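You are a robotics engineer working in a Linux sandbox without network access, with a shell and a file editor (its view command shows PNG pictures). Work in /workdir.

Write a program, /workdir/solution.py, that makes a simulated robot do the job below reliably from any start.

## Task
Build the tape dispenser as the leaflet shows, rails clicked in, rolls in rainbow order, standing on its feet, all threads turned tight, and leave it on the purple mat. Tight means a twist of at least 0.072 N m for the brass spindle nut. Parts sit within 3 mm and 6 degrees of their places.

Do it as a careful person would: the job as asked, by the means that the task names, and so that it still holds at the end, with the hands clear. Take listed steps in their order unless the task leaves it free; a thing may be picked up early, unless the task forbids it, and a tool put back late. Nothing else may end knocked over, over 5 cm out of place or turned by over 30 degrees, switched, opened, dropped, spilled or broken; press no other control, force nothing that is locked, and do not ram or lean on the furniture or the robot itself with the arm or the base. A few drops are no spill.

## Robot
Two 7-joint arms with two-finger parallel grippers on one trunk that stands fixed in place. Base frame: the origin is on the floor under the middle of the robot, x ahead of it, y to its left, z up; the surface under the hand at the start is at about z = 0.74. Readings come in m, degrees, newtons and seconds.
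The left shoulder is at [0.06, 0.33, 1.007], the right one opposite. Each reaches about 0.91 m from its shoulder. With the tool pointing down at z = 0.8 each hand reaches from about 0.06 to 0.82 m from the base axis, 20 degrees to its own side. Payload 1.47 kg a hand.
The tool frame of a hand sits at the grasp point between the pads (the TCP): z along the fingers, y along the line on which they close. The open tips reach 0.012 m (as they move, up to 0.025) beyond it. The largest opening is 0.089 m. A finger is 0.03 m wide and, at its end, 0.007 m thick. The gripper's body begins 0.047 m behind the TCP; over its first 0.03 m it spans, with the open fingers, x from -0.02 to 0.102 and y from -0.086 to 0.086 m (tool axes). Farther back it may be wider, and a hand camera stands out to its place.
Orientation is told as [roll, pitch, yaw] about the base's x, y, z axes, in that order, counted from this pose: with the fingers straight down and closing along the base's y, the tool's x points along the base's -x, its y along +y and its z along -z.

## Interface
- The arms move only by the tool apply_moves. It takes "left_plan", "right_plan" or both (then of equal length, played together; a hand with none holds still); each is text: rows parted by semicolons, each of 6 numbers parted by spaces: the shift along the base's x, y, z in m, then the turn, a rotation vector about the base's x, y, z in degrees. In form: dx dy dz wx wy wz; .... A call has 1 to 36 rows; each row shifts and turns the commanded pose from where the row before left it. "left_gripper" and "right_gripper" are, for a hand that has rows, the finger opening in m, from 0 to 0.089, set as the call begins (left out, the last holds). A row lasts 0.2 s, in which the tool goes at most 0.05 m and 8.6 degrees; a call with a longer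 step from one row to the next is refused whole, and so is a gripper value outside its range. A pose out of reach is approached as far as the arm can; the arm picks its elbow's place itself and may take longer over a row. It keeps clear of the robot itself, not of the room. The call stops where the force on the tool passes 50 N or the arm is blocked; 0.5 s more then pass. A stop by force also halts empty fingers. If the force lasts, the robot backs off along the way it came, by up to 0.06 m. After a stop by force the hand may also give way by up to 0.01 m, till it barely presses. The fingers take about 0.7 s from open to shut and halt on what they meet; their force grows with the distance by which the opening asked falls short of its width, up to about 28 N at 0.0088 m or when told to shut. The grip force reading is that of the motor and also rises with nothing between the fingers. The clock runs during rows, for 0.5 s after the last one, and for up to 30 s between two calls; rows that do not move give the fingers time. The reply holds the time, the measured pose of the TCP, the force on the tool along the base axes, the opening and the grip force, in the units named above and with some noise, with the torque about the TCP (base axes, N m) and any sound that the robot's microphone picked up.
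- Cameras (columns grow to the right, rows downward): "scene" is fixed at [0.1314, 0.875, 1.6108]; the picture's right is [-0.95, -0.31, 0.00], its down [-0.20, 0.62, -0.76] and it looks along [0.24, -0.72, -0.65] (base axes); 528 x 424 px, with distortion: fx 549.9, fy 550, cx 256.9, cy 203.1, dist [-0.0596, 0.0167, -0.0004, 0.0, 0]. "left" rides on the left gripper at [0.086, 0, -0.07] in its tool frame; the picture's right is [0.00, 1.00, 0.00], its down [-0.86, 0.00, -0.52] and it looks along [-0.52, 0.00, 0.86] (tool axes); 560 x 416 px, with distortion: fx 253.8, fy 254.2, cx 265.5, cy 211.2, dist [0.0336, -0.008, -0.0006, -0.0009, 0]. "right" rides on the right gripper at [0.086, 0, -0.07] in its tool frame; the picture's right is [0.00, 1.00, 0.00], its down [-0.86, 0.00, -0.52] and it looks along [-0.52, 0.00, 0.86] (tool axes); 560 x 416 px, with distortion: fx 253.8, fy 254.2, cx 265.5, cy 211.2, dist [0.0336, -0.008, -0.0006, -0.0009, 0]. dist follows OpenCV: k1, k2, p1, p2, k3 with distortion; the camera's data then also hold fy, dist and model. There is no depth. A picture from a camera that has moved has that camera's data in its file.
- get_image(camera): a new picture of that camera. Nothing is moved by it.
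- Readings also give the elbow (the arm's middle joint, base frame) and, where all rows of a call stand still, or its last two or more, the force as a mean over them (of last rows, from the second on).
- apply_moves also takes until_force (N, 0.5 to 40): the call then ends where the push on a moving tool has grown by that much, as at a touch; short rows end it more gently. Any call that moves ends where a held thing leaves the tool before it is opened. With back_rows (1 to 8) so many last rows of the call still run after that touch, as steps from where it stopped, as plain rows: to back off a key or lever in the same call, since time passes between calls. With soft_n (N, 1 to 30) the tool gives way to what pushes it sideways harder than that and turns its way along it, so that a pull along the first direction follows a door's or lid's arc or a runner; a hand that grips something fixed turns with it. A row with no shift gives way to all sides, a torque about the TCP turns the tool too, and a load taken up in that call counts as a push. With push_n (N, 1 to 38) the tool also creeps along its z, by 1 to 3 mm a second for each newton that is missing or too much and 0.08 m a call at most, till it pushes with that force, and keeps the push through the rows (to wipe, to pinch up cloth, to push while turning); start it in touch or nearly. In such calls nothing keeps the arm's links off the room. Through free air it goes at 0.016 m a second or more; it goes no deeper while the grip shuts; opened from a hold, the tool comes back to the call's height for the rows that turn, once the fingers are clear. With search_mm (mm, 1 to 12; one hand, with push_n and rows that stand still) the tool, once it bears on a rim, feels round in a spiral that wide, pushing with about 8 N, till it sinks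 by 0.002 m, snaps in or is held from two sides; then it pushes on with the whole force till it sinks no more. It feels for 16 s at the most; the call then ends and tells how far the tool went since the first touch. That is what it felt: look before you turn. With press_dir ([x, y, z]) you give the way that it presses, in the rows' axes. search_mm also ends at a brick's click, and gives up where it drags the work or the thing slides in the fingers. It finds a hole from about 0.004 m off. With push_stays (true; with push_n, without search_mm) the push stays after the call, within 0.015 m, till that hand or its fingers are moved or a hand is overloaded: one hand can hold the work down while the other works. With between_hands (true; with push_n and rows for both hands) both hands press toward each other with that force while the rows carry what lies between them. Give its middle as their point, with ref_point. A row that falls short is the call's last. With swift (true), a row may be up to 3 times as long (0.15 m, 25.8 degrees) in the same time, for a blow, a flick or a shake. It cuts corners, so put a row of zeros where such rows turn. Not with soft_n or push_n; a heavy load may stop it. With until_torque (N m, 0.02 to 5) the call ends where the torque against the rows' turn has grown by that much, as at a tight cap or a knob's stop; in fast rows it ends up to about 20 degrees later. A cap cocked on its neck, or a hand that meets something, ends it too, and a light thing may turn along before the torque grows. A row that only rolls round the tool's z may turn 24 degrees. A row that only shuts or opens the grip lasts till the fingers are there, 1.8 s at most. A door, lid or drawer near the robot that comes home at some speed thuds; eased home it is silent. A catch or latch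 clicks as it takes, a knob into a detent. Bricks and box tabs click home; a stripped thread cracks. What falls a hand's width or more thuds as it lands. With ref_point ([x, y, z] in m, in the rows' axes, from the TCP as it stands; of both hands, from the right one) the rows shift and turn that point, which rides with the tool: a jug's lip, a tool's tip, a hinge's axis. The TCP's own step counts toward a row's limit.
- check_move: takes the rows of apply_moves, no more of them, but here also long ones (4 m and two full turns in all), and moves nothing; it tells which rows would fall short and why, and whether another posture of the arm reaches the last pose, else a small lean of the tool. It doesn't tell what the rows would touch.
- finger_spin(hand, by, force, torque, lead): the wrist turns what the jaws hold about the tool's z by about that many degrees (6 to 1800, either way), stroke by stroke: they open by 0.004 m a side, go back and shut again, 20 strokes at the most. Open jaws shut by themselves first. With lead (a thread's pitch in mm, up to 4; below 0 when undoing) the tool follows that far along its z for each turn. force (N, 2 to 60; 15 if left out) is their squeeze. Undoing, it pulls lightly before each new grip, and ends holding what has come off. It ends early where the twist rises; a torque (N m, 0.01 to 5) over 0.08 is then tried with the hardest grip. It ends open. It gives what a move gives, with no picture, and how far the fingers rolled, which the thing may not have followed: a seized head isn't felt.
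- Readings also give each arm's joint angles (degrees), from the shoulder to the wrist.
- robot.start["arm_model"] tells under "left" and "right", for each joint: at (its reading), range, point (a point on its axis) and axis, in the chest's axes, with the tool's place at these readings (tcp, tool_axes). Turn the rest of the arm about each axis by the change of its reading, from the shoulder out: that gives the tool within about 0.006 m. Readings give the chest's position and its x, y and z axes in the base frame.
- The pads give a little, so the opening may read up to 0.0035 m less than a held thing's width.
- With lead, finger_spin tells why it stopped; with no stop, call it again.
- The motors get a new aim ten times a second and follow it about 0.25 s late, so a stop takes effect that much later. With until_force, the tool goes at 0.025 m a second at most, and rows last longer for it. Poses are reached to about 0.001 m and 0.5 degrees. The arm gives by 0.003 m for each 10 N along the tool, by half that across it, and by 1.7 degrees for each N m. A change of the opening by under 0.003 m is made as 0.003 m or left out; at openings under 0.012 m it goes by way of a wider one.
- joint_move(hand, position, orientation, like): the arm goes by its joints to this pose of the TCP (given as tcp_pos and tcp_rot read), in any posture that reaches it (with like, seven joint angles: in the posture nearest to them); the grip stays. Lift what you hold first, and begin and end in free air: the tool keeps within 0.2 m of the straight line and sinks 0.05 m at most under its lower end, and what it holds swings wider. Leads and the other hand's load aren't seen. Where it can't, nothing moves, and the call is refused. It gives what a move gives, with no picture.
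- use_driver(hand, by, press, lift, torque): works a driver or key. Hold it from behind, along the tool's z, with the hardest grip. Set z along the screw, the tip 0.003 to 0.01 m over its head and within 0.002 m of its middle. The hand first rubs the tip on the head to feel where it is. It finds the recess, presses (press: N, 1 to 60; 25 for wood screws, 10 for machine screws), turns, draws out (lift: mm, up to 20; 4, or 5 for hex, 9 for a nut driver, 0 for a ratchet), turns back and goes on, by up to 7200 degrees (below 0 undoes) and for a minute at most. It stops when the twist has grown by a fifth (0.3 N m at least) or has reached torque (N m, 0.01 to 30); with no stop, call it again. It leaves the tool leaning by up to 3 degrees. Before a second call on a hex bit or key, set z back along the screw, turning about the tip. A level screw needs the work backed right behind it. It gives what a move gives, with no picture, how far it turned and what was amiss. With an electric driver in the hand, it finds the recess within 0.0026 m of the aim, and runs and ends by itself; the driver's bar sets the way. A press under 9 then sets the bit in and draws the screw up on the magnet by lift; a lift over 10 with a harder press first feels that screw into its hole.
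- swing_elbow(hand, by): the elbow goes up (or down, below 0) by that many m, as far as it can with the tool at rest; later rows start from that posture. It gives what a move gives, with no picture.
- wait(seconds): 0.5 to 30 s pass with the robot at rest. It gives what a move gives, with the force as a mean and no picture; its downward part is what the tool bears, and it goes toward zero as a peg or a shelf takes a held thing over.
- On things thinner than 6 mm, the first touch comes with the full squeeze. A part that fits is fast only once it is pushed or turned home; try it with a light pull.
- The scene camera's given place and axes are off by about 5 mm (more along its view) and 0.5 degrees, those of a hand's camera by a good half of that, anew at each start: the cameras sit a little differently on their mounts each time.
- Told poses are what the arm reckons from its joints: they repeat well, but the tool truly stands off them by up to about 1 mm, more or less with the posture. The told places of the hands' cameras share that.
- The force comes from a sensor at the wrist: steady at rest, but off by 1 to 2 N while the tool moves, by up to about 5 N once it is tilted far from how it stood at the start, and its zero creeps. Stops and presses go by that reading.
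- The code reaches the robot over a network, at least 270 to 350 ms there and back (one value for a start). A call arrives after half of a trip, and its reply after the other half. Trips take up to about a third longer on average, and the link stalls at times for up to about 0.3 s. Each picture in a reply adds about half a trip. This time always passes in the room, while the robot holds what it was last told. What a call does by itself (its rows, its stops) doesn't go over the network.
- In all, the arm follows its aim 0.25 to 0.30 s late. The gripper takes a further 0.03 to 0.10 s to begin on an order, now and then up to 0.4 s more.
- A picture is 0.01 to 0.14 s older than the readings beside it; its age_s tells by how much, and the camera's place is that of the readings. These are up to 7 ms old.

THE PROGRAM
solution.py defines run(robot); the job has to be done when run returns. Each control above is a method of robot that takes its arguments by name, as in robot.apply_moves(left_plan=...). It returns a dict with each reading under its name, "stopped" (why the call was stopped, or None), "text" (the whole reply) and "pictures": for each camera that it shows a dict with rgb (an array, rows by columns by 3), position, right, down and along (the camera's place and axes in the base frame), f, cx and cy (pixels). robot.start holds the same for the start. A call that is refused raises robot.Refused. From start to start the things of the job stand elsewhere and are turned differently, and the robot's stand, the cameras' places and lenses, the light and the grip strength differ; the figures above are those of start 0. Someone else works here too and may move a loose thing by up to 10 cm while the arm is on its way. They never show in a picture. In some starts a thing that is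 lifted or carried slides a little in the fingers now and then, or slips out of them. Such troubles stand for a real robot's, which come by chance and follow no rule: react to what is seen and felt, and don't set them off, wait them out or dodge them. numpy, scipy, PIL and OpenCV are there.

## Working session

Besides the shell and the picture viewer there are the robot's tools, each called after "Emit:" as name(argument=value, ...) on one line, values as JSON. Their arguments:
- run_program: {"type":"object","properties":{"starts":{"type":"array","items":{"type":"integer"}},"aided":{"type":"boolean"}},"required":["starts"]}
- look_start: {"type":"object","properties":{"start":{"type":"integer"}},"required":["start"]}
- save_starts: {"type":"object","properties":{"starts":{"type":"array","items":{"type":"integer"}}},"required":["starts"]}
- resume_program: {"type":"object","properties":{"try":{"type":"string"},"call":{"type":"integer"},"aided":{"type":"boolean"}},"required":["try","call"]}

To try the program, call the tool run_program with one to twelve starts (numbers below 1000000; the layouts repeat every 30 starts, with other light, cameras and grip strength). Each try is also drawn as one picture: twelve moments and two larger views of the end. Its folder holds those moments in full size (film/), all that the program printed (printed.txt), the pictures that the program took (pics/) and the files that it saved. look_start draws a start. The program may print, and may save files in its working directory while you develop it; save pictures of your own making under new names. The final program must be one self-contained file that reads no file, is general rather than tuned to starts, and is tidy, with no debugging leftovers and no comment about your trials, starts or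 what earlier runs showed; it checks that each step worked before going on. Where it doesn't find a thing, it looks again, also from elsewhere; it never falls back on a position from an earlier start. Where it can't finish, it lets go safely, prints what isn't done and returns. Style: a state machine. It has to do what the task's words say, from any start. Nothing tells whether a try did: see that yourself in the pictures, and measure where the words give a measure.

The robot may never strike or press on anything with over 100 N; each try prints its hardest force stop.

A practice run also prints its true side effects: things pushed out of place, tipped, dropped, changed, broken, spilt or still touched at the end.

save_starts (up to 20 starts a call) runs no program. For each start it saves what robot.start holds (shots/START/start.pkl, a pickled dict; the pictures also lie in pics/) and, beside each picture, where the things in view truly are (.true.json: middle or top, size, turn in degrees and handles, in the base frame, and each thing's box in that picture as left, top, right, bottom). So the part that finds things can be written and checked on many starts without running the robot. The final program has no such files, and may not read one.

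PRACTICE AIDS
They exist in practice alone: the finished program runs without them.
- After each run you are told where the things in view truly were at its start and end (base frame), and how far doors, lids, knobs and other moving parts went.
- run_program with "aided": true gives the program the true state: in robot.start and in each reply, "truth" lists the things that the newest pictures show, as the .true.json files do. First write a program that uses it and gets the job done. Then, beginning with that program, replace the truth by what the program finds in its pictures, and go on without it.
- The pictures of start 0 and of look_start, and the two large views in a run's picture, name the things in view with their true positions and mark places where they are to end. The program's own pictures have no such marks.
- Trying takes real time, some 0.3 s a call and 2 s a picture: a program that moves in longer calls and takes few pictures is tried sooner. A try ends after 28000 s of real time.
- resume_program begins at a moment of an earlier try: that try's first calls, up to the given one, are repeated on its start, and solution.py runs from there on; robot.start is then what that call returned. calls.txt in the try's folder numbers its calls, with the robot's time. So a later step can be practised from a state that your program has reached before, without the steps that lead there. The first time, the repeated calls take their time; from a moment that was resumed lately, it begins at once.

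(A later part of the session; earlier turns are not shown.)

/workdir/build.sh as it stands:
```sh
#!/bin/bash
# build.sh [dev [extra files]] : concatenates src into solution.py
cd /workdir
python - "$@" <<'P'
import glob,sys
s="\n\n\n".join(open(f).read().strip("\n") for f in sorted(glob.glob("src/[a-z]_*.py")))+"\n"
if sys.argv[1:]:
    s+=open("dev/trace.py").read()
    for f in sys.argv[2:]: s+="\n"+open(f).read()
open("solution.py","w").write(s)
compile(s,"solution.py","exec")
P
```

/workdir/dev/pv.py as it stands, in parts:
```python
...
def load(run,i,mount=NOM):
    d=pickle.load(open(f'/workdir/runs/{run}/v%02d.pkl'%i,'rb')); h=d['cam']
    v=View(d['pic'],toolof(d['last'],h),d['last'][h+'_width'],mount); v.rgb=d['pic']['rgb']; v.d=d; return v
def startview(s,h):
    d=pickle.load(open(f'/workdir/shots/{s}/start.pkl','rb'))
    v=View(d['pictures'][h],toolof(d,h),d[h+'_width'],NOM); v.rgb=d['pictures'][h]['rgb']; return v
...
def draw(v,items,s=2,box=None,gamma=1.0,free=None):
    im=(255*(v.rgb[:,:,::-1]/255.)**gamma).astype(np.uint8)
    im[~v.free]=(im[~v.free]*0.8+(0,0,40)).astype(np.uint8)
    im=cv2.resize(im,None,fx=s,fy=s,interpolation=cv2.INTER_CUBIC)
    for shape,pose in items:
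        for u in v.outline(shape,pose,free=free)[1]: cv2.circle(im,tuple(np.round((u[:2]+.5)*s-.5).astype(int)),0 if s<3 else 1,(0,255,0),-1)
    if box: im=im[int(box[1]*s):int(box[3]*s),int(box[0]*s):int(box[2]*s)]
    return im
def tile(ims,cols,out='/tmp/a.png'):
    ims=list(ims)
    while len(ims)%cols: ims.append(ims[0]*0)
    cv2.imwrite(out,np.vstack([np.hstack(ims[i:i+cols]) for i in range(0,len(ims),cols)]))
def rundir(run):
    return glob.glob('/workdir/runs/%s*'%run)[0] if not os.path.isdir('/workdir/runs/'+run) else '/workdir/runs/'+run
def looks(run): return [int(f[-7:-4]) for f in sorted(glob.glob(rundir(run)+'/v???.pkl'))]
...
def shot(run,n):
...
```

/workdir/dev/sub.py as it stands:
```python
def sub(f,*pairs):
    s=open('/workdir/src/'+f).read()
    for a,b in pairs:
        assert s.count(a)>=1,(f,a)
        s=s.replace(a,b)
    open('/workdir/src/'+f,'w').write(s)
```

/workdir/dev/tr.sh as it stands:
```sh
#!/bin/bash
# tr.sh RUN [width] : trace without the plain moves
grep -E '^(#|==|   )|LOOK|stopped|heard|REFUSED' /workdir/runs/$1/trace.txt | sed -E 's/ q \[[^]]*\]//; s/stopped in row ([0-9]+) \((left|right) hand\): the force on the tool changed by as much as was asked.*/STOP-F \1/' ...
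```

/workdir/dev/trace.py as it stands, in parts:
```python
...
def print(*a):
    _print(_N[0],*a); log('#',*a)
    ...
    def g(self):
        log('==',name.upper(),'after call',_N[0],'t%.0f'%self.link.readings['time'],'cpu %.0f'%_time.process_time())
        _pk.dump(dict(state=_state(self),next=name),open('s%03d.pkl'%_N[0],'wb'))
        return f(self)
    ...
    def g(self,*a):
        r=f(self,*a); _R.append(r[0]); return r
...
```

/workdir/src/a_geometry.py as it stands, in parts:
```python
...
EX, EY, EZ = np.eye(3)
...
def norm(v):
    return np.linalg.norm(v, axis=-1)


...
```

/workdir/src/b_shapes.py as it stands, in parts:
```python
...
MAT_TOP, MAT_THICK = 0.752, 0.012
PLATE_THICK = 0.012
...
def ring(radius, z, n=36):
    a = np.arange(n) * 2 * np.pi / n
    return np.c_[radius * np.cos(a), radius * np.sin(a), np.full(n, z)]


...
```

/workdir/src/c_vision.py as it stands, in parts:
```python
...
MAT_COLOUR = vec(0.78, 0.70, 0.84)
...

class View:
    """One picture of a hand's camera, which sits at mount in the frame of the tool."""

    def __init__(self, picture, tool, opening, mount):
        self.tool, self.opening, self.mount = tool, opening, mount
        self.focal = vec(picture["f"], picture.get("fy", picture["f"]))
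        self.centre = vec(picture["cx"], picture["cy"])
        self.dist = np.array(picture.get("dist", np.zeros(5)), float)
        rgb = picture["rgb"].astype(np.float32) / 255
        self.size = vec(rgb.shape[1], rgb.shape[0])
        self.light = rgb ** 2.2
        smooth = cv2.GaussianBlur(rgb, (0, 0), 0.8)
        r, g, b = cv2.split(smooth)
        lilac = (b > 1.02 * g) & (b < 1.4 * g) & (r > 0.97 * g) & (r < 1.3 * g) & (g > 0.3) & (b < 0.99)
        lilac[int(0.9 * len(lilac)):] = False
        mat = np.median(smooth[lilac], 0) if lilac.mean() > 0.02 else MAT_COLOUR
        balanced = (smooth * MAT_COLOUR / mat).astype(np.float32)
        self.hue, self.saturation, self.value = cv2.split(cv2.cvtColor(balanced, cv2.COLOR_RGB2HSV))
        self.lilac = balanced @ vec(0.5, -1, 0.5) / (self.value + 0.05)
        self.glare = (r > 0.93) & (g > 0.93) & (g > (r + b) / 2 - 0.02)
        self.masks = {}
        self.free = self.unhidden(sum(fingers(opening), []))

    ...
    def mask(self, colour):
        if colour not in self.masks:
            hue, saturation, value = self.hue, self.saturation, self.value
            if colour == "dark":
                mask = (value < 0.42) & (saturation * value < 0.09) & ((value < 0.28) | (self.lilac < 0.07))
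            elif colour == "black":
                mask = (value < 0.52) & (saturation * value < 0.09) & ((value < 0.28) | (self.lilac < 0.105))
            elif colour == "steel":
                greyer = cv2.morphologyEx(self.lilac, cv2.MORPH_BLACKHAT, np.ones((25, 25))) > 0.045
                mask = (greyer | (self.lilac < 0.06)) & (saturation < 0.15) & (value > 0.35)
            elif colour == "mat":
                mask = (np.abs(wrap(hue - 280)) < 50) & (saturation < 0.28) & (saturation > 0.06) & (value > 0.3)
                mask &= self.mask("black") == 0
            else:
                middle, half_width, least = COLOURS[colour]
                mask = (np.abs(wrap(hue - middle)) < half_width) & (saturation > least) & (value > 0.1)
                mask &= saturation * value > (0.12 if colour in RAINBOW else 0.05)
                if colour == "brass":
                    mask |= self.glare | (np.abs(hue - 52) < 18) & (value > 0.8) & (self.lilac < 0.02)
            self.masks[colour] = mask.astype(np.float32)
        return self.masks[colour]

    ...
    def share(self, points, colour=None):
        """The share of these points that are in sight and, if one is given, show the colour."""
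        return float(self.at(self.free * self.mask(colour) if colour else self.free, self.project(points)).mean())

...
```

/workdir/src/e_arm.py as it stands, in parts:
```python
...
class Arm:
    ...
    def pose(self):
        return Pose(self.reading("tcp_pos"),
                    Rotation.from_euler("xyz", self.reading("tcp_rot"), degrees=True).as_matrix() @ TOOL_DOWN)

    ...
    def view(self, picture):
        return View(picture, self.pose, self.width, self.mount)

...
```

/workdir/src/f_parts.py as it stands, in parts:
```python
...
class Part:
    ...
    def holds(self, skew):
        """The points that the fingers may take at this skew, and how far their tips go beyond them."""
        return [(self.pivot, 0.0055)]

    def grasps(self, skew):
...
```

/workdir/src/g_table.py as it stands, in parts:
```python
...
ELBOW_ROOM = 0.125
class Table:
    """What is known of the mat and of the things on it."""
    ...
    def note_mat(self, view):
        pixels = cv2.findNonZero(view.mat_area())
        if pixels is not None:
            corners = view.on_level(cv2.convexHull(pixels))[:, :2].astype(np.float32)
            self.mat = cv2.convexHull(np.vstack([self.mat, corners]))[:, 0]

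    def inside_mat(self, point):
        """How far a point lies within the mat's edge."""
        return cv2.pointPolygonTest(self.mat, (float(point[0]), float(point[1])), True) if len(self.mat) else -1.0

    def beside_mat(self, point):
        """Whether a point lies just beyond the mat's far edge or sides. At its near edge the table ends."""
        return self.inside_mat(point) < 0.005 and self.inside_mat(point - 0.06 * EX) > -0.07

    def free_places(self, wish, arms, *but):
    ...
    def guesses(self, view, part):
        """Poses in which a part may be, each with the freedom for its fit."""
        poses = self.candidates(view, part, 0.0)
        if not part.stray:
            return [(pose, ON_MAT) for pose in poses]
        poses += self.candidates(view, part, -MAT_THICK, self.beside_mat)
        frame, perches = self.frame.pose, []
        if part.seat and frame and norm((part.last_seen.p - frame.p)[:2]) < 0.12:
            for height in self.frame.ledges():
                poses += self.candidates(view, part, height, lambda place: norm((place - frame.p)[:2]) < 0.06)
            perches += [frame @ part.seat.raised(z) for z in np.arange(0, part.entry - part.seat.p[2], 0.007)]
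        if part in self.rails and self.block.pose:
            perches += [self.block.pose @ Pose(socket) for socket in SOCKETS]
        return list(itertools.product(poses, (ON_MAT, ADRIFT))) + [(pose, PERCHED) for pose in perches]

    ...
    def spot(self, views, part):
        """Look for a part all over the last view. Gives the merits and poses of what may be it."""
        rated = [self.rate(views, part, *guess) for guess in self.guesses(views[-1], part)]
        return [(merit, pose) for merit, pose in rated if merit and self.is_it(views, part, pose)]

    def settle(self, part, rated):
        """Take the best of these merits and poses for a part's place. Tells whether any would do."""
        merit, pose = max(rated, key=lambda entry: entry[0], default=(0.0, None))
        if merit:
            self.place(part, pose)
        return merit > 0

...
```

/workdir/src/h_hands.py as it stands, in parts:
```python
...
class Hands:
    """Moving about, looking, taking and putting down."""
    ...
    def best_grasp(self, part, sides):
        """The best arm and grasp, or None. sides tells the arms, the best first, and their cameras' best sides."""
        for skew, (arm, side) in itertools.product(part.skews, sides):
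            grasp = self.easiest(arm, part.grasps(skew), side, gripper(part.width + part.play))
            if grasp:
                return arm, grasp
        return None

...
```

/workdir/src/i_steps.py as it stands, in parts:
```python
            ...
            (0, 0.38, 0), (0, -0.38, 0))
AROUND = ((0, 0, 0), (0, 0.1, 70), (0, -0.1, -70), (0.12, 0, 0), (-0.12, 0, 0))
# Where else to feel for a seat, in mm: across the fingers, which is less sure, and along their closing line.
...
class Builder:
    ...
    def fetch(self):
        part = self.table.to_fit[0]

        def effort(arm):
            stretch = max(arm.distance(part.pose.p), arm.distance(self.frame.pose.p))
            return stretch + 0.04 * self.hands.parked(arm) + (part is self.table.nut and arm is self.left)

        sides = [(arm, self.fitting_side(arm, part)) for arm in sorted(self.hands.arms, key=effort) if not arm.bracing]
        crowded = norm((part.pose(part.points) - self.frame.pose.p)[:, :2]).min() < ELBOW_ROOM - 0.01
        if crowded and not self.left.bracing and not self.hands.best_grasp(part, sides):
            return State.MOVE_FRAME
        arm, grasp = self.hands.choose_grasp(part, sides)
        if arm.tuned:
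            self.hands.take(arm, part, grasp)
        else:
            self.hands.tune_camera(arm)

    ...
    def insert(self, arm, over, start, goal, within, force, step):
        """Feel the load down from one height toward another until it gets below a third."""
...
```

Emit:
resume_program(try="028_start35", call=219, aided=true)

```text
start 35: the program ran to its end; ended at 2167 s after 662 calls; force stops 0; side effects: none; picture: runs/029_start35/film.png
truly, at the start (base frame, m): purple mat top [0.394, -0.038, 0.752], turned -93.0 degrees; dispenser frame middle [0.438, -0.043, 0.822], turned -93.0 degrees; red washi roll middle [0.405, 0.097, 0.759], turned 87.0 degrees; orange washi roll middle [0.497, 0.232, 0.759], turned 87.0 degrees; yellow washi roll middle [0.412, 0.237, 0.759], turned 87.0 degrees; green washi roll middle [0.49, 0.093, 0.759], turned 87.0 degrees; teal washi roll middle [0.494, 0.162, 0.759], turned 87.0 degrees; blue washi roll middle [0.416, 0.306, 0.759], turned 87.0 degrees; purple washi roll middle [0.5, 0.302, 0.759], turned 87.0 degrees; end plate middle [0.379, -0.22, 0.758], turned -93.0 degrees; tape rail middle [0.497, -0.265, 0.819], turned 87.0 degrees; tape rail middle [0.495, -0.321, 0.819], turned 87.0 degrees; brass spindle nut middle [0.384, -0.338, 0.759], turned 87.0 degrees; purple project board middle [0.394, -0.038, 0.764], turned -93.0 degrees; black washi roll middle [0.409, 0.167, 0.759], turned 87.0 degrees; dispenser leaflet middle [0.75, -0.052, 0.873], turned -100.0 degrees
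truly, at the end (base frame, m): purple mat top [0.394, -0.038, 0.752], turned -93.0 degrees; dispenser frame middle [0.329, 0.01, 0.822], turned -120.0 degrees; red washi roll middle [0.33, 0.013, 0.771], turned 47.0 degrees; orange washi roll middle [0.33, 0.012, 0.786], turned 21.0 degrees; yellow washi roll middle [0.33, 0.011, 0.801], turned 28.0 degrees; green washi roll middle [0.331, 0.012, 0.816], turned 47.0 degrees; teal washi roll middle [0.33, 0.013, 0.831], turned 25.0 degrees; blue washi roll middle [0.33, 0.013, 0.846], turned 26.0 degrees; purple washi roll middle [0.33, 0.013, 0.861], turned -64.0 degrees; end plate middle [0.329, 0.009, 0.878], turned -119.0 degrees; tape rail middle [0.351, -0.017, 0.819], turned 90.0 degrees; tape rail middle [0.294, 0.016, 0.819], turned 109.0 degrees; brass spindle nut middle [0.337, -0.012, 0.891], turned 109.0 degrees; letter b peg middle [0.528, -0.613, 0.764], turned -180.0 degrees; letter e peg middle [0.57, -0.592, 0.764], turned 0.0 degrees; black washi roll middle [0.409, 0.167, 0.759], turned 87.0 degrees
he fingers.
507 Setback: the frame is not between the fingers.
516 Setback: the frame is not between the fingers.
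525 Setback: the frame is not between the fingers.
534 Setback: the frame is not between the fingers.
543 Setback: the frame is not between the fingers.
552 Setback: the frame is not between the fingers.
561 Setback: the frame is not between the fingers.
570 Setback: the frame is not between the fingers.
579 Setback: the frame is not between the fingers.
588 Setback: the frame is not between the fingers.
597 Setback: the frame is not between the fingers.
606 Setback: the frame is not between the fingers.
615 Setback: the frame is not between the fingers.
624 Setback: the frame is not between the fingers.
633 Setback: the frame is not between the fingers.
642 Setback: the frame is not between the fingers.
651 Setback: the frame is not between the fingers.
660 Setback: the frame is not between the fingers.
669 Setback: the frame is not between the fingers.
678 Setback: the frame is not between the fingers.
687 Setback: the frame is not between the fingers.
696 Setback: the frame is not between the fingers.
705 Setback: the frame is not between the fingers.
714 Setback: the frame is not between the fingers.
732 Setback: the nut is not where it was.
738 Setback: the nut is not where it was.
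744 Setback: the nut is not where it was.
750 Setback: the nut is not where it was.
755 Setback: the nut is not where it was.
759 Setback: the nut is not where it was.
765 Setback: the nut is not where it was.
771 Setback: the nut is not where it was.
775 Setback: the nut is not where it was.
781 Setback: the nut is not where it was.
788 Setback: the nut is not where it was.
797 Setback: the nut is not where it was.
801 Setback: the nut is not where it was.
805 Setback: the nut is not where it was.
809 Setback: the nut is not where it was.
815 Setback: the nut is not where it was.
825 Setback: the nut is not where it was.
829 Setback: the nut is not where it was.
831 Setback: there is no way to take hold of the nut.
833 Setback: there is no way to take hold of the nut.
837 Setback: the nut is not where it was.
843 Setback: the nut is not where it was.
847 Setback: the nut is not where it was.
856 Setback: the nut is not where it was.
860 Setback: the nut is not where it was.
868 Setback: the nut is not where it was.
872 Setback: the nut is not where it was.
878 Setback: the nut is not where it was.
881 Not done: fit the nut, see the dispenser stand on its feet.
```

```bash
cd /workdir; dev/tr.sh 029_start35 140 | grep -E 'settle nut|gauge|^#|SET_DOWN|BRACE|MOVE_FRAME|settle frame F' | head -70
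```

```text
# The first rail is on.
# The second rail is on.
# The red roll is on.
# The orange roll is on.
# The yellow roll is on.
# The green roll is on.
# The teal roll is on.
# The blue roll is on.
# The purple roll is on.
# The end plate is on.
== BRACE after call 219 t425 cpu 1
   settle nut True 0.95 raw 0.95 moved [-0.3 -1.7  0. ] err [0.1 0.  0. ] tilt 0/0.0
   settle nut True 0.94 raw 0.94 moved [ 0.2 -0.1  0. ] err [-0.1  0.2  0. ] tilt 0/0.0
# DROP nut 0.79 [ 0.4419 -0.0853  0.9108]
# Setback: the nut slipped out of the fingers.
   settle nut True 0.91 0.86 0.63  [ 0.4414 -0.0858  0.752 ] err [-0.4  0.8  0. ] tilt 0/0.0
   settle nut True 0.81 0.87 0.82 raw 0.87 moved [0.2 0.3 0. ] err [-0.6  0.5  0. ] tilt 0/0.0
   settle nut True 0.82 raw 0.88 moved [ 0.  -0.4  0.2] err [-0.7  0.8 -0.2] tilt 0/0.9
== SET_DOWN after call 253 t505 cpu 5
   settle nut True 0.85 0.87 0.70  [ 0.3719 -0.1889  0.7494] err [-0.4 -0.5  2.6] tilt 0/6.4
== BRACE after call 259 t519 cpu 5
   settle nut True 0.90 0.95 0.90 raw 0.96 moved [-0.7 -1.8  2.6] err [-0.2  0.8  0. ] tilt 0/0.0
   settle nut True 0.89 0.95 0.89 raw 0.95 moved [0.1 0.  0. ] err [-0.4  0.7  0. ] tilt 0/0.0
# DROP nut 0.88 [ 0.448  -0.0476  0.9109]
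# Setback: the nut slipped out of the fingers.
   settle nut True 0.78 0.83  [ 0.4511 -0.0513  0.8802] err [0.3 0.6 3.8] tilt 0/6.6
== MOVE_FRAME after call 285 t581 cpu 8
# Setback: the frame is not between the fingers.
== MOVE_FRAME after call 294 t602 cpu 12
# Setback: the frame is not between the fingers.
== MOVE_FRAME after call 303 t626 cpu 17
# Setback: the frame is not between the fingers.
== MOVE_FRAME after call 312 t652 cpu 22
# Setback: the frame is not between the fingers.
== MOVE_FRAME after call 321 t676 cpu 26
# Setback: the frame is not between the fingers.
== MOVE_FRAME after call 330 t700 cpu 31
# Setback: the frame is not between the fingers.
== MOVE_FRAME after call 339 t725 cpu 35
# Setback: the frame is not between the fingers.
== MOVE_FRAME after call 348 t749 cpu 40
# Setback: the frame is not between the fingers.
== MOVE_FRAME after call 357 t774 cpu 46
# Setback: the frame is not between the fingers.
== MOVE_FRAME after call 366 t799 cpu 50
# Setback: the frame is not between the fingers.
== MOVE_FRAME after call 375 t823 cpu 56
# Setback: the frame is not between the fingers.
== MOVE_FRAME after call 384 t849 cpu 60
# Setback: the frame is not between the fingers.
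== MOVE_FRAME after call 393 t873 cpu 64
# Setback: the frame is not between the fingers.
== MOVE_FRAME after call 402 t896 cpu 69
# Setback: the frame is not between the fingers.
== MOVE_FRAME after call 411 t921 cpu 73
# Setback: the frame is not between the fingers.
== MOVE_FRAME after call 420 t945 cpu 79
# Setback: the frame is not between the fingers.
== MOVE_FRAME after call 429 t970 cpu 83
# Setback: the frame is not between the fingers.
== MOVE_FRAME after call 438 t994 cpu 88
# Setback: the frame is not between the fingers.
== MOVE_FRAME after call 448 t1020 cpu 93
# Setback: the frame is not between the fingers.
== MOVE_FRAME after call 457 t1045 cpu 97
# Setback: the frame is not between the fingers.
== MOVE_FRAME after call 466 t1069 cpu 101
# Setback: the frame is not between the fingers.
== MOVE_FRAME after call 475 t1093 cpu 105
# Setback: the frame is not between the fingers.
```

```bash
cd /workdir && dev/tr.sh 029_start35 150 | tac | sed -n '1,/MOVE_FRAME/p' | tac | grep -E 'LOOK|settle nut|^#' | head -36; sed -n '/^29[0-3] /p' runs/029_start35/trace.txt | sed -E 's/ q \[[^]]*\]//' | cut -c1-170
```

```text
720 LOOK right None 
730 LOOK right None 
732 LOOK right None 
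   settle nut False 0.00 raw 0.00  
# Setback: the nut is not where it was.
734 LOOK right None 
   settle nut False    
736 LOOK right None 
   settle nut True 0.69 0.80 0.72  [ 0.683  -0.1836  0.7508] err [-348.5  165.1  140.3] tilt 0/90.0
738 LOOK right None 
   settle nut False 0.00 raw 0.00  
# Setback: the nut is not where it was.
740 LOOK right None 
   settle nut True 0.74 0.84 0.80  [ 0.6683 -0.1501  0.7604] err [-324.4  137.5  129.7] tilt 0/82.1
742 LOOK right None 
   settle nut True 0.62 0.77 0.71 raw 0.68 moved [-5.5  2.   2.4] err [-324.5  143.   128.3] tilt 0/90.0
744 LOOK right None 
   settle nut False 0.00 raw 0.56  
# Setback: the nut is not where it was.
746 LOOK right None 
   settle nut True 0.62 0.84 0.81  [ 0.6635 -0.1501  0.7593] err [-319.6  136.9  131.5] tilt 0/87.5
748 LOOK right None 
   settle nut True 0.75 0.79 0.78 raw 0.81 moved [ 6.5 -3.8  3.5] err [-326.1  140.7  128.3] tilt 0/90.0
750 LOOK right None 
   settle nut False 0.00 raw 0.37  
# Setback: the nut is not where it was.
753 LOOK right None 
   settle nut True 0.72 0.92 0.90  [ 0.6677 -0.154   0.7628] err [-337.6  142.8  128.3] tilt 0/90.0
755 LOOK right None 
   settle nut False 0.00 raw 0.16  
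# Setback: the nut is not where it was.
757 LOOK right None 
   settle nut True 0.68 0.87 0.85  [ 0.6662 -0.1556  0.7586] err [-336.2  144.5  132.8] tilt 0/92.0
759 LOOK right None 
   settle nut False 0.00 raw 0.07  
# Setback: the nut is not where it was.
290 t594 apply r 4 {'right_gripper': 0.0} [0.4405, -0.0396, 0.9113] [-0.2, -0.4, -47.0] F [0.9, -0.4, 1.6] T [0.05, 0.1, 0.01] w 0.0213 27.9  
291 t596 apply r 4 {'right_gripper': 0.033299999999999996} [0.4405, -0.0397, 0.9112] [-0.2, -0.4, -47.0] F [0.6, -0.2, 1.0] T [0.03, 0.08, 0.0] w 0.0333 0.0  
292 t598 apply r 5 {} [0.4409, -0.0394, 0.9717] [-0.2, -0.4, -47.0] F [0.5, -0.5, 0.8] T [0.07, 0.06, 0.0] w 0.0333 0.1  
293 t602 apply r 20 {'right_gripper': 0.089} [0.3843, -0.0345, 1.0207] [-0.1, 17.4, 179.9] F [1.3, -0.8, 1.1] T [0.1, 0.23, 0.04] w 0.0889 0.0  
```

```bash
cd /workdir && cat > /tmp/x4.py <<'E'
exec(open('/workdir/dev/pv.py').read())
run='029_start35'; L=looks(run); print(L[:16],[n for n in L if 715<n<760])
ims=[]
for n in (285,730,734,736,742,753):
    if n not in L: continue
    v=shot(run,n); p=v.table.nut
    ims.append(draw(v,[(p.shape,p.pose)] if p.pose else [],s=1))
tile(ims,3)
E
python /tmp/x4.py
```

```text
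[222, 224, 229, 231, 245, 247, 249, 259, 262, 264, 269, 271, 285, 287, 294, 296] [718, 720, 730, 732, 734, 736, 738, 740, 742, 744, 746, 748, 750, 753, 755, 757, 759]
```

View /tmp/a.png

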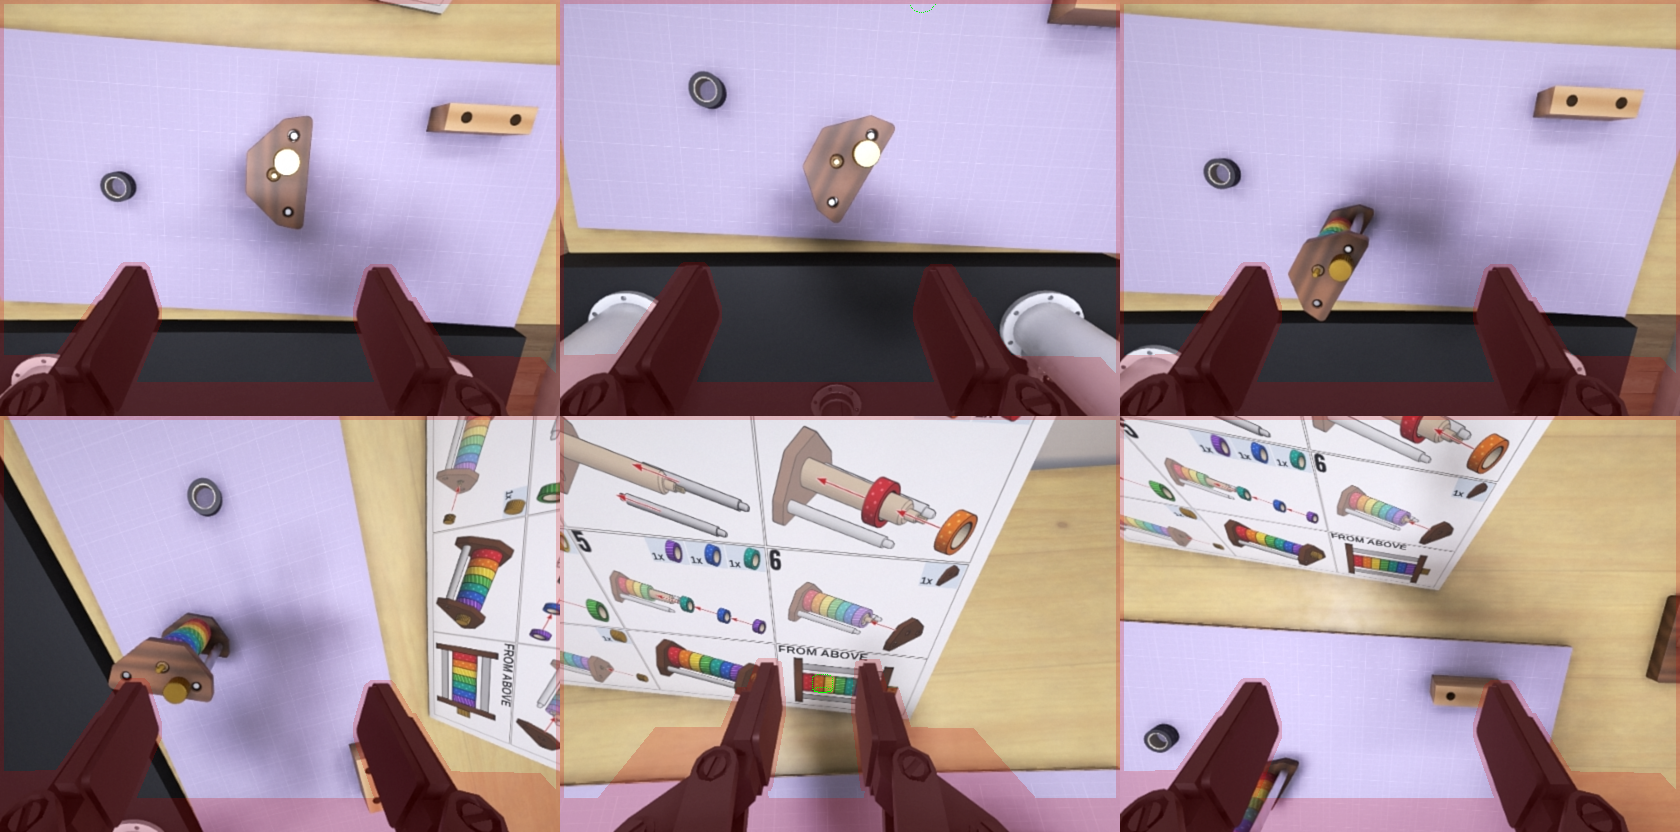

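```bash
cd /workdir && cat > /tmp/s3.py <<'E'
import sys; sys.path.insert(0,'/workdir/dev')
from sub import sub
sub('g_table.py',
('''    def beside_mat(self, point):
        """Whether a point lies just beyond the mat's far edge or sides. At its near edge the table ends."""
        return self.inside_mat(point) < 0.005 and self.inside_mat(point - 0.06 * EX) > -0.07
''','''    def beside_mat(self, view, point):
        """Whether a point lies on the table just beyond the mat's far edge or sides, and not on the leaflet."""
        near = self.inside_mat(point) < 0.005 and self.inside_mat(point - 0.06 * EX) > -0.07
        return near and view.share(point + ring(0.03, 0), "grey") < 0.3
'''),
('-MAT_THICK, self.beside_mat)','-MAT_THICK, functools.partial(self.beside_mat, view))'),
('if part.seat and frame and norm((part.last_seen.p - frame.p)[:2]) < 0.12:','if part.seat and frame:'))
sub('c_vision.py',('"steel"','"grey"'))
sub('b_shapes.py',('"steel"','"grey"'))
sub('f_parts.py',('"steel"','"grey"'),
('        return [(self.pivot, 0.0055)]\n','        return [(self.pivot, 0.0055), (self.pivot, 0.002)]\n'))
sub('i_steps.py',
('''        crowded = norm((part.pose(part.points) - self.frame.pose.p)[:, :2]).min() < ELBOW_ROOM - 0.01
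''','''        off = part.pose(part.points) - self.frame.pose.p
        crowded = norm(off[:, :2]).min() < ELBOW_ROOM - 0.01 and off[:, 2].min() < PLATE_THICK / 2
'''))
E
python /tmp/s3.py; grep -n 'steel' src/*.py; cat > /tmp/x5.py <<'E'
exec(open('/workdir/dev/pv.py').read())
class R: pass
def hands_of(run,v):
    r=R(); r.start=pickle.load(open(rundir(run)+'/start.pkl','rb')); h=Hands(r,v.table); return h
run='029_start35'
for n in [285,294,303]+[n for n in looks(run) if 728<n<880]:
    v=shot(run,n); t=v.table; p=t.nut; p.pose=None; p.held=False
    r=t.spot([v],p)
    if t.settle(p,r):
        h=hands_of(run,v); g=h.best_grasp(p,[(h.right,135)])
        print(n,'%.2f'%max(m for m,_ in r),p.pose.p,'%.0f'%p.pose.tilt, g and g[1].p)
for n in looks('027_start9')[4:9]:
    v=shot('027_start9',n); t=v.table; p=t.names['first rail']; p.pose=None
    print(n,['%.2f'%m for m,_ in t.spot([v],p)])
E
python /tmp/x5.py
```

```text
285 0.83 [ 0.4511 -0.0513  0.8802] 7 None
730 0.71 [0.3239 0.0052 0.7506] 6 [0.3261 0.0075 0.7824]
734 0.88 [ 0.3372 -0.0121  0.884 ] 0 [ 0.3372 -0.0121  0.9159]
736 0.88 [ 0.337  -0.0119  0.8851] 6 [ 0.3404 -0.0112  0.9169]
740 0.84 [ 0.6683 -0.1501  0.7604] 82 [ 0.6443 -0.1481  0.7783]
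742 0.77 [ 0.6601 -0.1618  0.7628] 90 [ 0.6617 -0.154   0.7832]
744 0.74 [ 0.823  -0.3062  0.7508] 90 None
746 0.84 [ 0.6635 -0.1501  0.7593] 87 [ 0.6565 -0.1489  0.78  ]
748 0.79 [ 0.67   -0.1538  0.7628] 90 [ 0.6621 -0.1525  0.7832]
753 0.92 [ 0.6677 -0.154   0.7628] 90 [ 0.6756 -0.155   0.7832]
757 0.87 [ 0.6662 -0.1556  0.7586] 92 [ 0.675  -0.1568  0.7822]
761 0.82 [ 0.6812 -0.1559  0.7628] 90 [ 0.6733 -0.1547  0.7832]
763 0.79 [ 0.7311 -0.0069  0.7628] 90 [ 0.7132 -0.0034  0.7827]
765 0.65 [0.7933 0.055  0.7658] 105 None
769 0.79 [ 0.675  -0.1717  0.7628] 90 [ 0.6797 -0.1652  0.7832]
773 0.91 [ 0.6679 -0.1542  0.7628] 90 [ 0.6758 -0.1549  0.7832]
777 0.92 [ 0.6806 -0.1577  0.7628] 90 [ 0.6727 -0.1565  0.7832]
779 0.78 [ 0.687  -0.1585  0.7628] 90 [ 0.6792 -0.157   0.7832]
781 0.72 [ 0.7307 -0.0854  0.7466] 78 None
784 0.91 [ 0.6974 -0.1625  0.7628] 90 [ 0.6895 -0.1615  0.7832]
786 0.77 [ 0.7038 -0.1628  0.7628] 90 [ 0.6958 -0.1618  0.7832]
788 0.63 [ 0.7461 -0.088   0.7475] 78 None
791 0.86 [ 0.7036 -0.1645  0.7624] 95 [ 0.6963 -0.164   0.7806]
793 0.74 [ 0.7359 -0.1806  0.7628] 90 [ 0.7352 -0.1895  0.7817]
799 0.73 [ 0.8049 -0.3024  0.7628] 90 [ 0.7972 -0.3069  0.7817]
803 0.76 [ 0.704  -0.1573  0.7628] 90 [ 0.712  -0.1567  0.7832]
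807 0.93 [ 0.702  -0.1665  0.7628] 90 [ 0.7099 -0.1671  0.7832]
811 0.85 [ 0.7162 -0.1648  0.7628] 90 [ 0.7082 -0.1642  0.7832]
813 0.72 [ 0.7219 -0.1667  0.7628] 90 [ 0.7139 -0.1662  0.7832]
815 0.63 [ 0.778  -0.0689  0.7254] 35 [ 0.7637 -0.0804  0.7515]
818 0.84 [ 0.7194 -0.1686  0.7622] 95 [ 0.7121 -0.1686  0.7804]
820 0.73 [ 0.7531 -0.1817  0.7628] 90 [ 0.7529 -0.1906  0.7817]
827 0.78 [ 0.7154 -0.168   0.7628] 90 [ 0.7234 -0.168   0.7832]
831 0.66 [ 0.8794 -0.3499  0.7698] 102 None
833 0.62 [ 0.8424 -0.1629  0.7531] 12 None
835 0.91 [ 0.7171 -0.1696  0.7628] 90 [ 0.7251 -0.1697  0.7832]
839 0.80 [ 0.7301 -0.1689  0.7596] 83 [ 0.7058 -0.1676  0.7773]
841 0.71 [ 0.7274 -0.1782  0.7628] 90 [ 0.7265 -0.187   0.7817]
843 0.78 [ 0.7307 -0.0163  0.7628] 90 [ 0.7219 -0.0149  0.7817]
845 0.79 [ 0.7156 -0.1668  0.7628] 90 [ 0.7236 -0.1665  0.7832]
849 0.88 [ 0.7184 -0.1683  0.7621] 94 [ 0.7108 -0.168   0.7805]
851 0.75 [ 0.7532 -0.1827  0.7628] 90 [ 0.7527 -0.1916  0.7817]
858 0.72 [ 0.8287 -0.2861  0.7628] 90 [ 0.822  -0.292   0.7817]
862 0.75 [ 0.716  -0.1597  0.7628] 90 [ 0.707  -0.1595  0.7817]
865 0.76 [ 0.7528 -0.1834  0.7628] 90 [ 0.7522 -0.1923  0.7817]
870 0.89 [ 0.7164 -0.1679  0.7628] 90 [ 0.7244 -0.1681  0.7832]
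874 0.78 [ 0.7291 -0.1684  0.7628] 90 [ 0.7211 -0.1677  0.7832]
876 0.78 [ 0.7376 -0.1698  0.7628] 90 [ 0.7195 -0.1679  0.7827]
878 0.72 [ 0.8819 -0.3414  0.7628] 90 [ 0.8746 -0.3466  0.7817]
15 []
26 ['0.72', '0.66']
30 ['0.70', '0.64', '0.70', '0.64']
32 ['0.76', '0.71']
34 ['0.73', '0.68']
```

```bash
cd /workdir && cat > /tmp/x6.py <<'E'
exec(open('/workdir/dev/pv.py').read())
for R in sorted(glob.glob('/workdir/runs/02[2-9]*')):
    run=os.path.basename(R); L=looks(run)
    if not L: continue
    fs=sorted(glob.glob(R+'/s???.pkl')); m=np.array(pickle.load(open(fs[-1],'rb'))['state']['mat'])
    if not len(m): continue
    v=shot(run,L[0]); T=[t for t in (v.d['truth'] or []) if t['name']=='purple mat']
    # paper and mat statistics in the first looks
    r=cv2.minAreaRect(m.astype(np.float32))
    print(run,np.round(sorted(r[1]),3),np.round(m.min(0),3),np.round(m.max(0),3))
v=shot('029_start35',736)
for n in (736,753,742):
    v=shot('029_start35',n); 
    im=v.rgb[:,:,::-1].copy(); im[v.mask('mat')>0]=(im[v.mask('mat')>0]*0.5+(0,127,0)).astype(np.uint8)
    cv2.imwrite('/tmp/m%d.png'%n,im)
tile([cv2.imread('/tmp/m%d.png'%n) for n in (736,753,742)],3)
E
python /tmp/x6.py
```

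```text
022_start11 [0.408 0.805] [ 0.381 -0.556] [0.791 0.249]
022_start14 [0.376 0.802] [ 0.32  -0.496] [0.717 0.313]
022_start20 [0.374 0.802] [ 0.234 -0.464] [0.628 0.346]
022_start29 [0.386 0.806] [ 0.367 -0.495] [0.765 0.318]
022_start3 [0.377 0.803] [ 0.321 -0.538] [0.702 0.267]
022_start8 [0.375 0.802] [ 0.363 -0.406] [0.749 0.404]
023_start25 [0.376 0.8  ] [ 0.246 -0.487] [0.657 0.329]
023_start4 [0.374 0.802] [ 0.215 -0.413] [0.589 0.389]
023_start9 [0.372 0.799] [ 0.249 -0.435] [0.626 0.369]
024_start13 [0.372 0.802] [ 0.342 -0.554] [0.735 0.258]
024_start16 [0.376 0.804] [ 0.284 -0.537] [0.665 0.268]
024_start25 [0.376 0.802] [ 0.245 -0.489] [0.659 0.33 ]
024_start9 [0.378 0.802] [ 0.248 -0.435] [0.63  0.369]
025_start16 [0.368 0.8  ] [ 0.294 -0.535] [0.661 0.267]
025_start4 [0.264 0.8  ] [ 0.321 -0.411] [0.585 0.389]
026_start16 [0.368 0.8  ] [ 0.294 -0.535] [0.661 0.267]
026_start4 [0.264 0.8  ] [ 0.321 -0.411] [0.585 0.389]
027_start16 [0.369 0.802] [ 0.285 -0.537] [0.661 0.267]
027_start25 [0.376 0.8  ] [ 0.249 -0.488] [0.658 0.329]
027_start9 [0.373 0.801] [ 0.25  -0.436] [0.629 0.369]
028_start32 [0.375 0.801] [ 0.3   -0.492] [0.684 0.313]
028_start34 [0.377 0.803] [ 0.215 -0.413] [0.592 0.389]
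028_start35 [0.383 0.803] [ 0.189 -0.447] [0.596 0.37 ]
028_start37 [0.376 0.801] [ 0.285 -0.499] [0.668 0.302]
029_start35 [0.74  0.803] [ 0.187 -0.447] [0.928 0.37 ]
```

View /tmp/a.png

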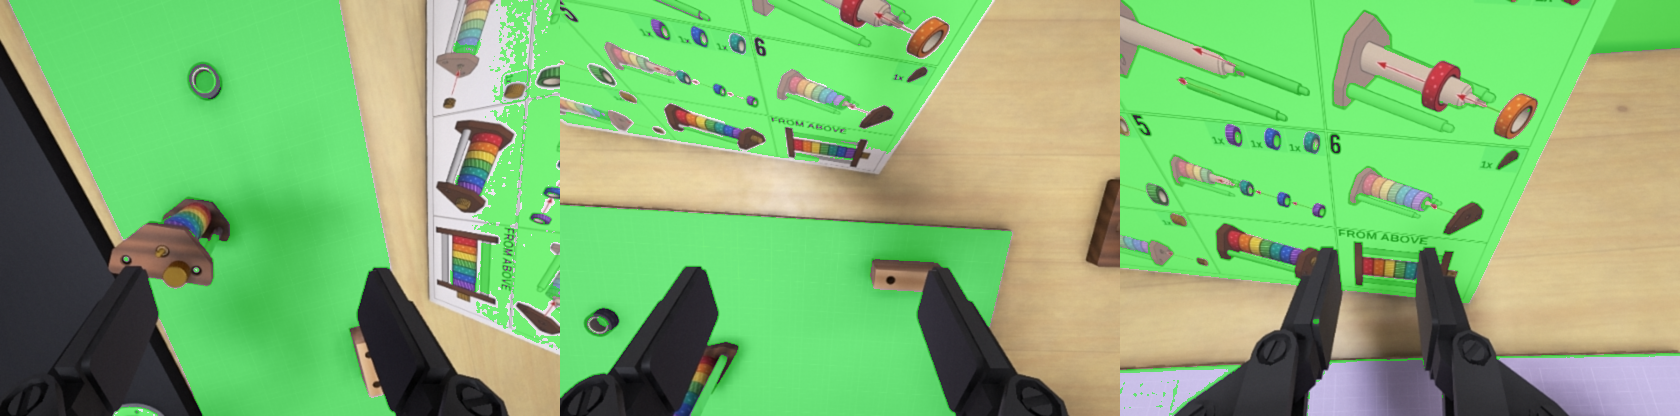

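```bash
cd /workdir && cat > /tmp/x7.py <<'E'
exec(open('/workdir/dev/pv.py').read())
def stats(rgb):
    s=cv2.GaussianBlur(rgb.astype(np.float32)/255,(0,0),0.8); r,g,b=cv2.split(s)
    m=(b > 1.02 * g) & (b < 1.4 * g) & (r > 0.97 * g) & (r < 1.3 * g) & (g > 0.3) & (b < 0.99); m[int(.9*len(m)):]=False
    L=((r+b)/2/(g+1e-6))[m]
    return m.mean(),np.percentile(L,[2,10,50,90,97]) if m.any() else None
for n in (736,742,753,285,245,222,229): print(n,*stats(shot('029_start35',n).rgb))
for R in sorted(glob.glob('/workdir/runs/02[28]*')):
    run=os.path.basename(R); S=[stats(shot(run,n).rgb) for n in looks(run)[::2]]
    P=np.array([p for f,p in S if f>0.02]); print(run,'share min %.2f'%min(f for f,_ in S),'median %.3f..%.3f'%(P[:,2].min(),P[:,2].max()),'p97-p50 max %.3f'%(P[:,4]-P[:,2]).max(),'p97-p10 med %.3f max %.3f'%(np.median(P[:,4]-P[:,1]),(P[:,4]-P[:,1]).max()))
E
python /tmp/x7.py
```

```text
736 0.5127317994505495 [1.0208 1.0234 1.1297 1.1819 1.1873]
742 0.41778846153846155 [1.0172 1.019  1.0222 1.0312 1.1421]
753 0.38979223901098903 [1.0186 1.0208 1.1225 1.1571 1.1832]
285 0.5733731112637362 [1.1082 1.1232 1.131  1.1719 1.1861]
245 0.535546875 [1.1014 1.1228 1.1303 1.1781 1.1887]
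222 0.6613710508241758 [1.028  1.035  1.0568 1.1441 1.1653]
229 0.4546917925824176 [1.0231 1.122  1.1315 1.1742 1.1869]
022_start11 share min 0.18 median 1.088..1.141 p97-p50 max 0.054 p97-p10 med 0.053 max 0.061
022_start14 share min 0.23 median 1.098..1.136 p97-p50 max 0.054 p97-p10 med 0.054 max 0.062
022_start20 share min 0.22 median 1.128..1.157 p97-p50 max 0.042 p97-p10 med 0.046 max 0.057
022_start29 share min 0.22 median 1.096..1.154 p97-p50 max 0.055 p97-p10 med 0.055 max 0.064
022_start3 share min 0.22 median 1.112..1.140 p97-p50 max 0.065 p97-p10 med 0.055 max 0.075
022_start8 share min 0.22 median 1.113..1.168 p97-p50 max 0.051 p97-p10 med 0.056 max 0.068
028_start32 share min 0.23 median 1.124..1.154 p97-p50 max 0.038 p97-p10 med 0.038 max 0.051
028_start34 share min 0.23 median 1.101..1.148 p97-p50 max 0.046 p97-p10 med 0.049 max 0.055
028_start35 share min 0.17 median 1.072..1.190 p97-p50 max 0.127 p97-p10 med 0.075 max 0.176
028_start37 share min 0.25 median 1.126..1.194 p97-p50 max 0.057 p97-p10 med 0.061 max 0.071
```

```bash
cd /workdir && rm -rf old/src_029 && cp -r src old/src_029 && cat > /tmp/s4.py <<'E'
import sys; sys.path.insert(0,'/workdir/dev')
from sub import sub
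sub('c_vision.py',
('''        r, g, b = cv2.split(smooth)
        lilac = (b > 1.02 * g) & (b < 1.4 * g) & (r > 0.97 * g) & (r < 1.3 * g) & (g > 0.3) & (b < 0.99)
        lilac[int(0.9 * len(lilac)):] = False
        mat = np.median(smooth[lilac], 0) if lilac.mean() > 0.02 else MAT_COLOUR
        balanced = (smooth * MAT_COLOUR / mat).astype(np.float32)
''','''        r, g, b = cv2.split(smooth)
        balanced = (smooth * MAT_COLOUR / mat_colour(smooth[:int(0.9 * len(smooth))])).astype(np.float32)
'''),
('''class View:
''','''def mat_colour(rgb):
    """The colour that the mat has in a picture. White paper under a blue cast is lilac too, but less so."""
    r, g, b = cv2.split(rgb)
    pixels = rgb[(b > 1.02 * g) & (b < 1.4 * g) & (r > 0.97 * g) & (r < 1.3 * g) & (g > 0.3) & (b < 0.99)]
    if len(pixels) < 0.02 * g.size:
        return MAT_COLOUR
    lilac = (pixels[:, 0] + pixels[:, 2]) / (2 * pixels[:, 1])
    return np.median(pixels[lilac > np.percentile(lilac, 98) - 0.09], 0)


class View:
'''),
('(saturation < 0.28) & (saturation > 0.06) & (value > 0.3)','(saturation < 0.28) & (self.lilac > 0.065) & (value > 0.3)'))
sub('i_steps.py',('AROUND = ((0, 0, 0), (0, 0.1, 70)','AROUND = ((0.07, 0, 0), (0, 0, 0), (0, 0.1, 70)'),('(0.12, 0, 0), (-0.12, 0, 0))','(0.14, 0, 0), (-0.1, 0, 0))'))
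E
python /tmp/s4.py; cat > /tmp/x8.py <<'E'
exec(open('/workdir/dev/pv.py').read())
ims=[]
for run,n in [('029_start35',736),('029_start35',742),('029_start35',222),('022_start11',looks('022_start11')[0]),('022_start11',looks('022_start11')[-3]),('022_start29',looks('022_start29')[5])]:
    v=shot(run,n)
    im=v.rgb[:,:,::-1].copy(); im[v.mask('mat')>0]=(im[v.mask('mat')>0]*0.5+(0,127,0)).astype(np.uint8); ims.append(cv2.resize(im,None,fx=.7,fy=.7))
tile(ims,3)
for R in sorted(glob.glob('/workdir/runs/02[289]*')):
    run=os.path.basename(R); t=Table()
    for n in looks(run):
        v=shot(run,n)
        if v.tool.tilt>150: t.note_mat(v)
    print(run,np.round(sorted(cv2.minAreaRect(t.mat)[1]),3))
for s in range(30):
    t=Table()
    for h in('left','right'): t.note_mat(startview(s,h))
    print(np.round(sorted(cv2.minAreaRect(t.mat)[1]),2),end=' ')
E
python /tmp/x8.py
```

```text
022_start11 [0.405 0.808]
022_start14 [0.45  0.805]
022_start20 [0.378 0.803]
022_start29 [0.401 0.806]
022_start3 [0.397 0.804]
022_start8 [0.383 0.801]
028_start32 [0.436 0.801]
028_start34 [0.376 0.807]
028_start35 [0.384 0.805]
028_start37 [0.46  0.806]
029_start35 [0.81  0.971]
[0.32 0.79] [0.32 0.8 ] [0.37 0.79] [0.37 0.8 ] [0.27 0.8 ] [0.34 0.8 ] [0.37 0.79] [0.37 0.8 ] [0.37 0.8 ] [0.37 0.8 ] [0.33 0.8 ] [0.38 0.8 ] [0.38 0.81] [0.38 0.8 ] [0.38 0.81] [0.36 0.8 ] [0.37 0.8 ] [0.38 0.8 ] [0.37 0.8 ] [0.38 0.81] [0.35 0.8 ] [0.37 0.79] [0.38 0.8 ] [0.37 0.8 ] [0.37 0.79] [0.37 0.8 ] [0.37 0.8 ] [0.37 0.8 ] [0.37 0.8 ] [0.37 0.8 ] 
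```

View /tmp/a.png

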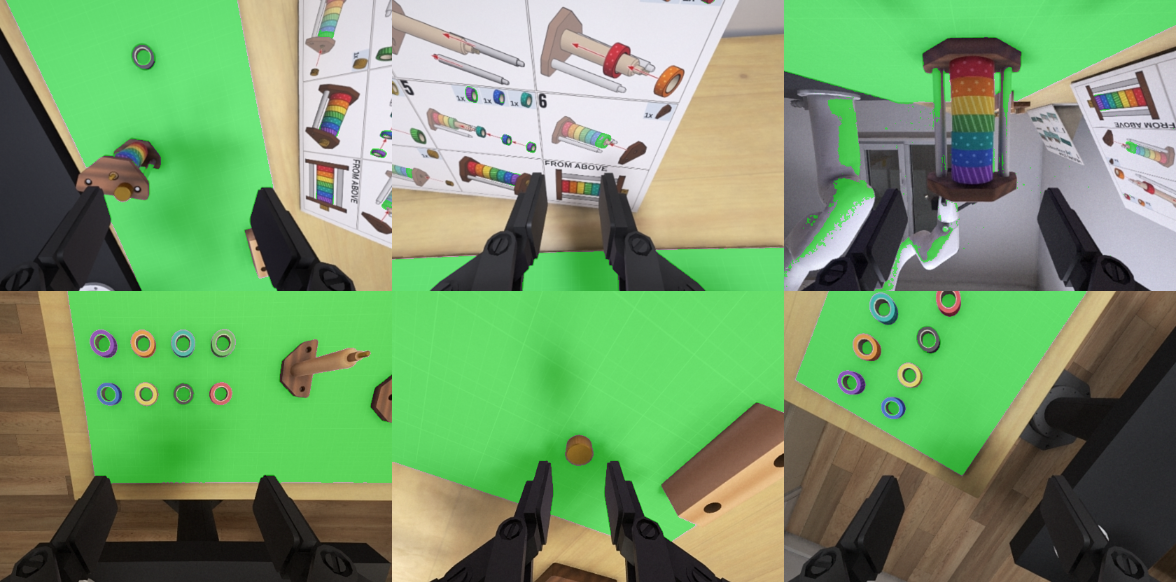

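```bash
cd /workdir
cat > dev/d3.py <<'E'
MOST_VISITS=30
def plan(rng):
    DROPS['nut']=[0.88,0.95,1.0,1.3,1.6,2.0,0.83,0.7]
E
./build.sh dev dev/_state.py dev/drop.py dev/d3.py
```

```text
(no output)
```

Emit:
resume_program(try="028_start35", call=219, aided=true)

```text
start 35: the program ran to its end; ended at 1602 s after 452 calls; force stops 0; side effects: none; picture: runs/030_start35/film.png
truly, at the start (base frame, m): purple mat top [0.394, -0.038, 0.752], turned -93.0 degrees; dispenser frame middle [0.438, -0.043, 0.822], turned -93.0 degrees; red washi roll middle [0.405, 0.097, 0.759], turned 87.0 degrees; orange washi roll middle [0.497, 0.232, 0.759], turned 87.0 degrees; yellow washi roll middle [0.412, 0.237, 0.759], turned 87.0 degrees; green washi roll middle [0.49, 0.093, 0.759], turned 87.0 degrees; teal washi roll middle [0.494, 0.162, 0.759], turned 87.0 degrees; blue washi roll middle [0.416, 0.306, 0.759], turned 87.0 degrees; purple washi roll middle [0.5, 0.302, 0.759], turned 87.0 degrees; end plate middle [0.379, -0.22, 0.758], turned -93.0 degrees; tape rail middle [0.497, -0.265, 0.819], turned 87.0 degrees; tape rail middle [0.495, -0.321, 0.819], turned 87.0 degrees; brass spindle nut middle [0.384, -0.338, 0.759], turned 87.0 degrees; purple project board middle [0.394, -0.038, 0.764], turned -93.0 degrees; black washi roll middle [0.409, 0.167, 0.759], turned 87.0 degrees; dispenser leaflet middle [0.75, -0.052, 0.873], turned -100.0 degrees
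truly, at the end (base frame, m): purple mat top [0.394, -0.038, 0.752], turned -93.0 degrees; dispenser frame middle [0.433, -0.036, 0.779], turned 59.0 degrees; red washi roll middle [0.456, 0.009, 0.781], turned -29.0 degrees; orange washi roll middle [0.449, -0.004, 0.781], turned -27.0 degrees; yellow washi roll middle [0.442, -0.017, 0.781], turned -27.0 degrees; green washi roll middle [0.435, -0.031, 0.781], turned -28.0 degrees; teal washi roll middle [0.429, -0.044, 0.78], turned -27.0 degrees; blue washi roll middle [0.422, -0.058, 0.78], turned -27.0 degrees; purple washi roll middle [0.415, -0.072, 0.78], turned -27.0 degrees; end plate middle [0.408, -0.085, 0.779], turned 72.0 degrees; tape rail middle [0.464, -0.048, 0.767], turned 154.0 degrees; tape rail middle [0.405, -0.018, 0.767], turned 153.0 degrees; brass spindle nut middle [0.402, -0.097, 0.781], turned 160.0 degrees; letter b peg middle [0.528, -0.613, 0.764], turned -180.0 degrees; letter e peg middle [0.57, -0.592, 0.764], turned 0.0 degrees; black washi roll middle [0.409, 0.167, 0.759], turned 87.0 degrees
219 The first rail is on.
219 The second rail is on.
219 The red roll is on.
219 The orange roll is on.
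219 The yellow roll is on.
219 The green roll is on.
219 The teal roll is on.
219 The blue roll is on.
219 The purple roll is on.
219 The end plate is on.
237 DROP nut 0.88 [ 0.4479 -0.0651  0.9103]
240 Setback: the nut slipped out of the fingers.
267 Setback: the frame is not where it was.
287 DROP nut 0.95 [ 0.4522 -0.0356  0.9091]
290 Setback: the nut slipped out of the fingers.
297 Setback: there is no way to take hold of the nut.
329 DROP nut 1.00 [ 0.4545 -0.038   0.909 ]
332 Setback: the nut slipped out of the fingers.
368 DROP nut 1.30 [ 0.4425 -0.0393  0.9096]
371 Setback: the nut slipped out of the fingers.
376 Setback: there is no way to take hold of the nut.
387 Setback: the nut slipped out of the fingers.
421 DROP nut 1.60 [ 0.4426 -0.0315  0.9092]
424 Setback: the nut slipped out of the fingers.
463 DROP nut 2.00 [ 0.4354 -0.0411  0.9092]
466 Setback: the nut slipped out of the fingers.
489 Setback: the frame is not where it was.
513 DROP nut 0.83 [ 0.4378 -0.0356  0.9341]
516 Setback: the nut slipped out of the fingers.
569 DROP nut 0.70 [ 0.4296 -0.0571  0.914 ]
572 Setback: the nut slipped out of the fingers.
661 The nut is on.
671 Done: the dispenser stands on its feet on the mat.
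```

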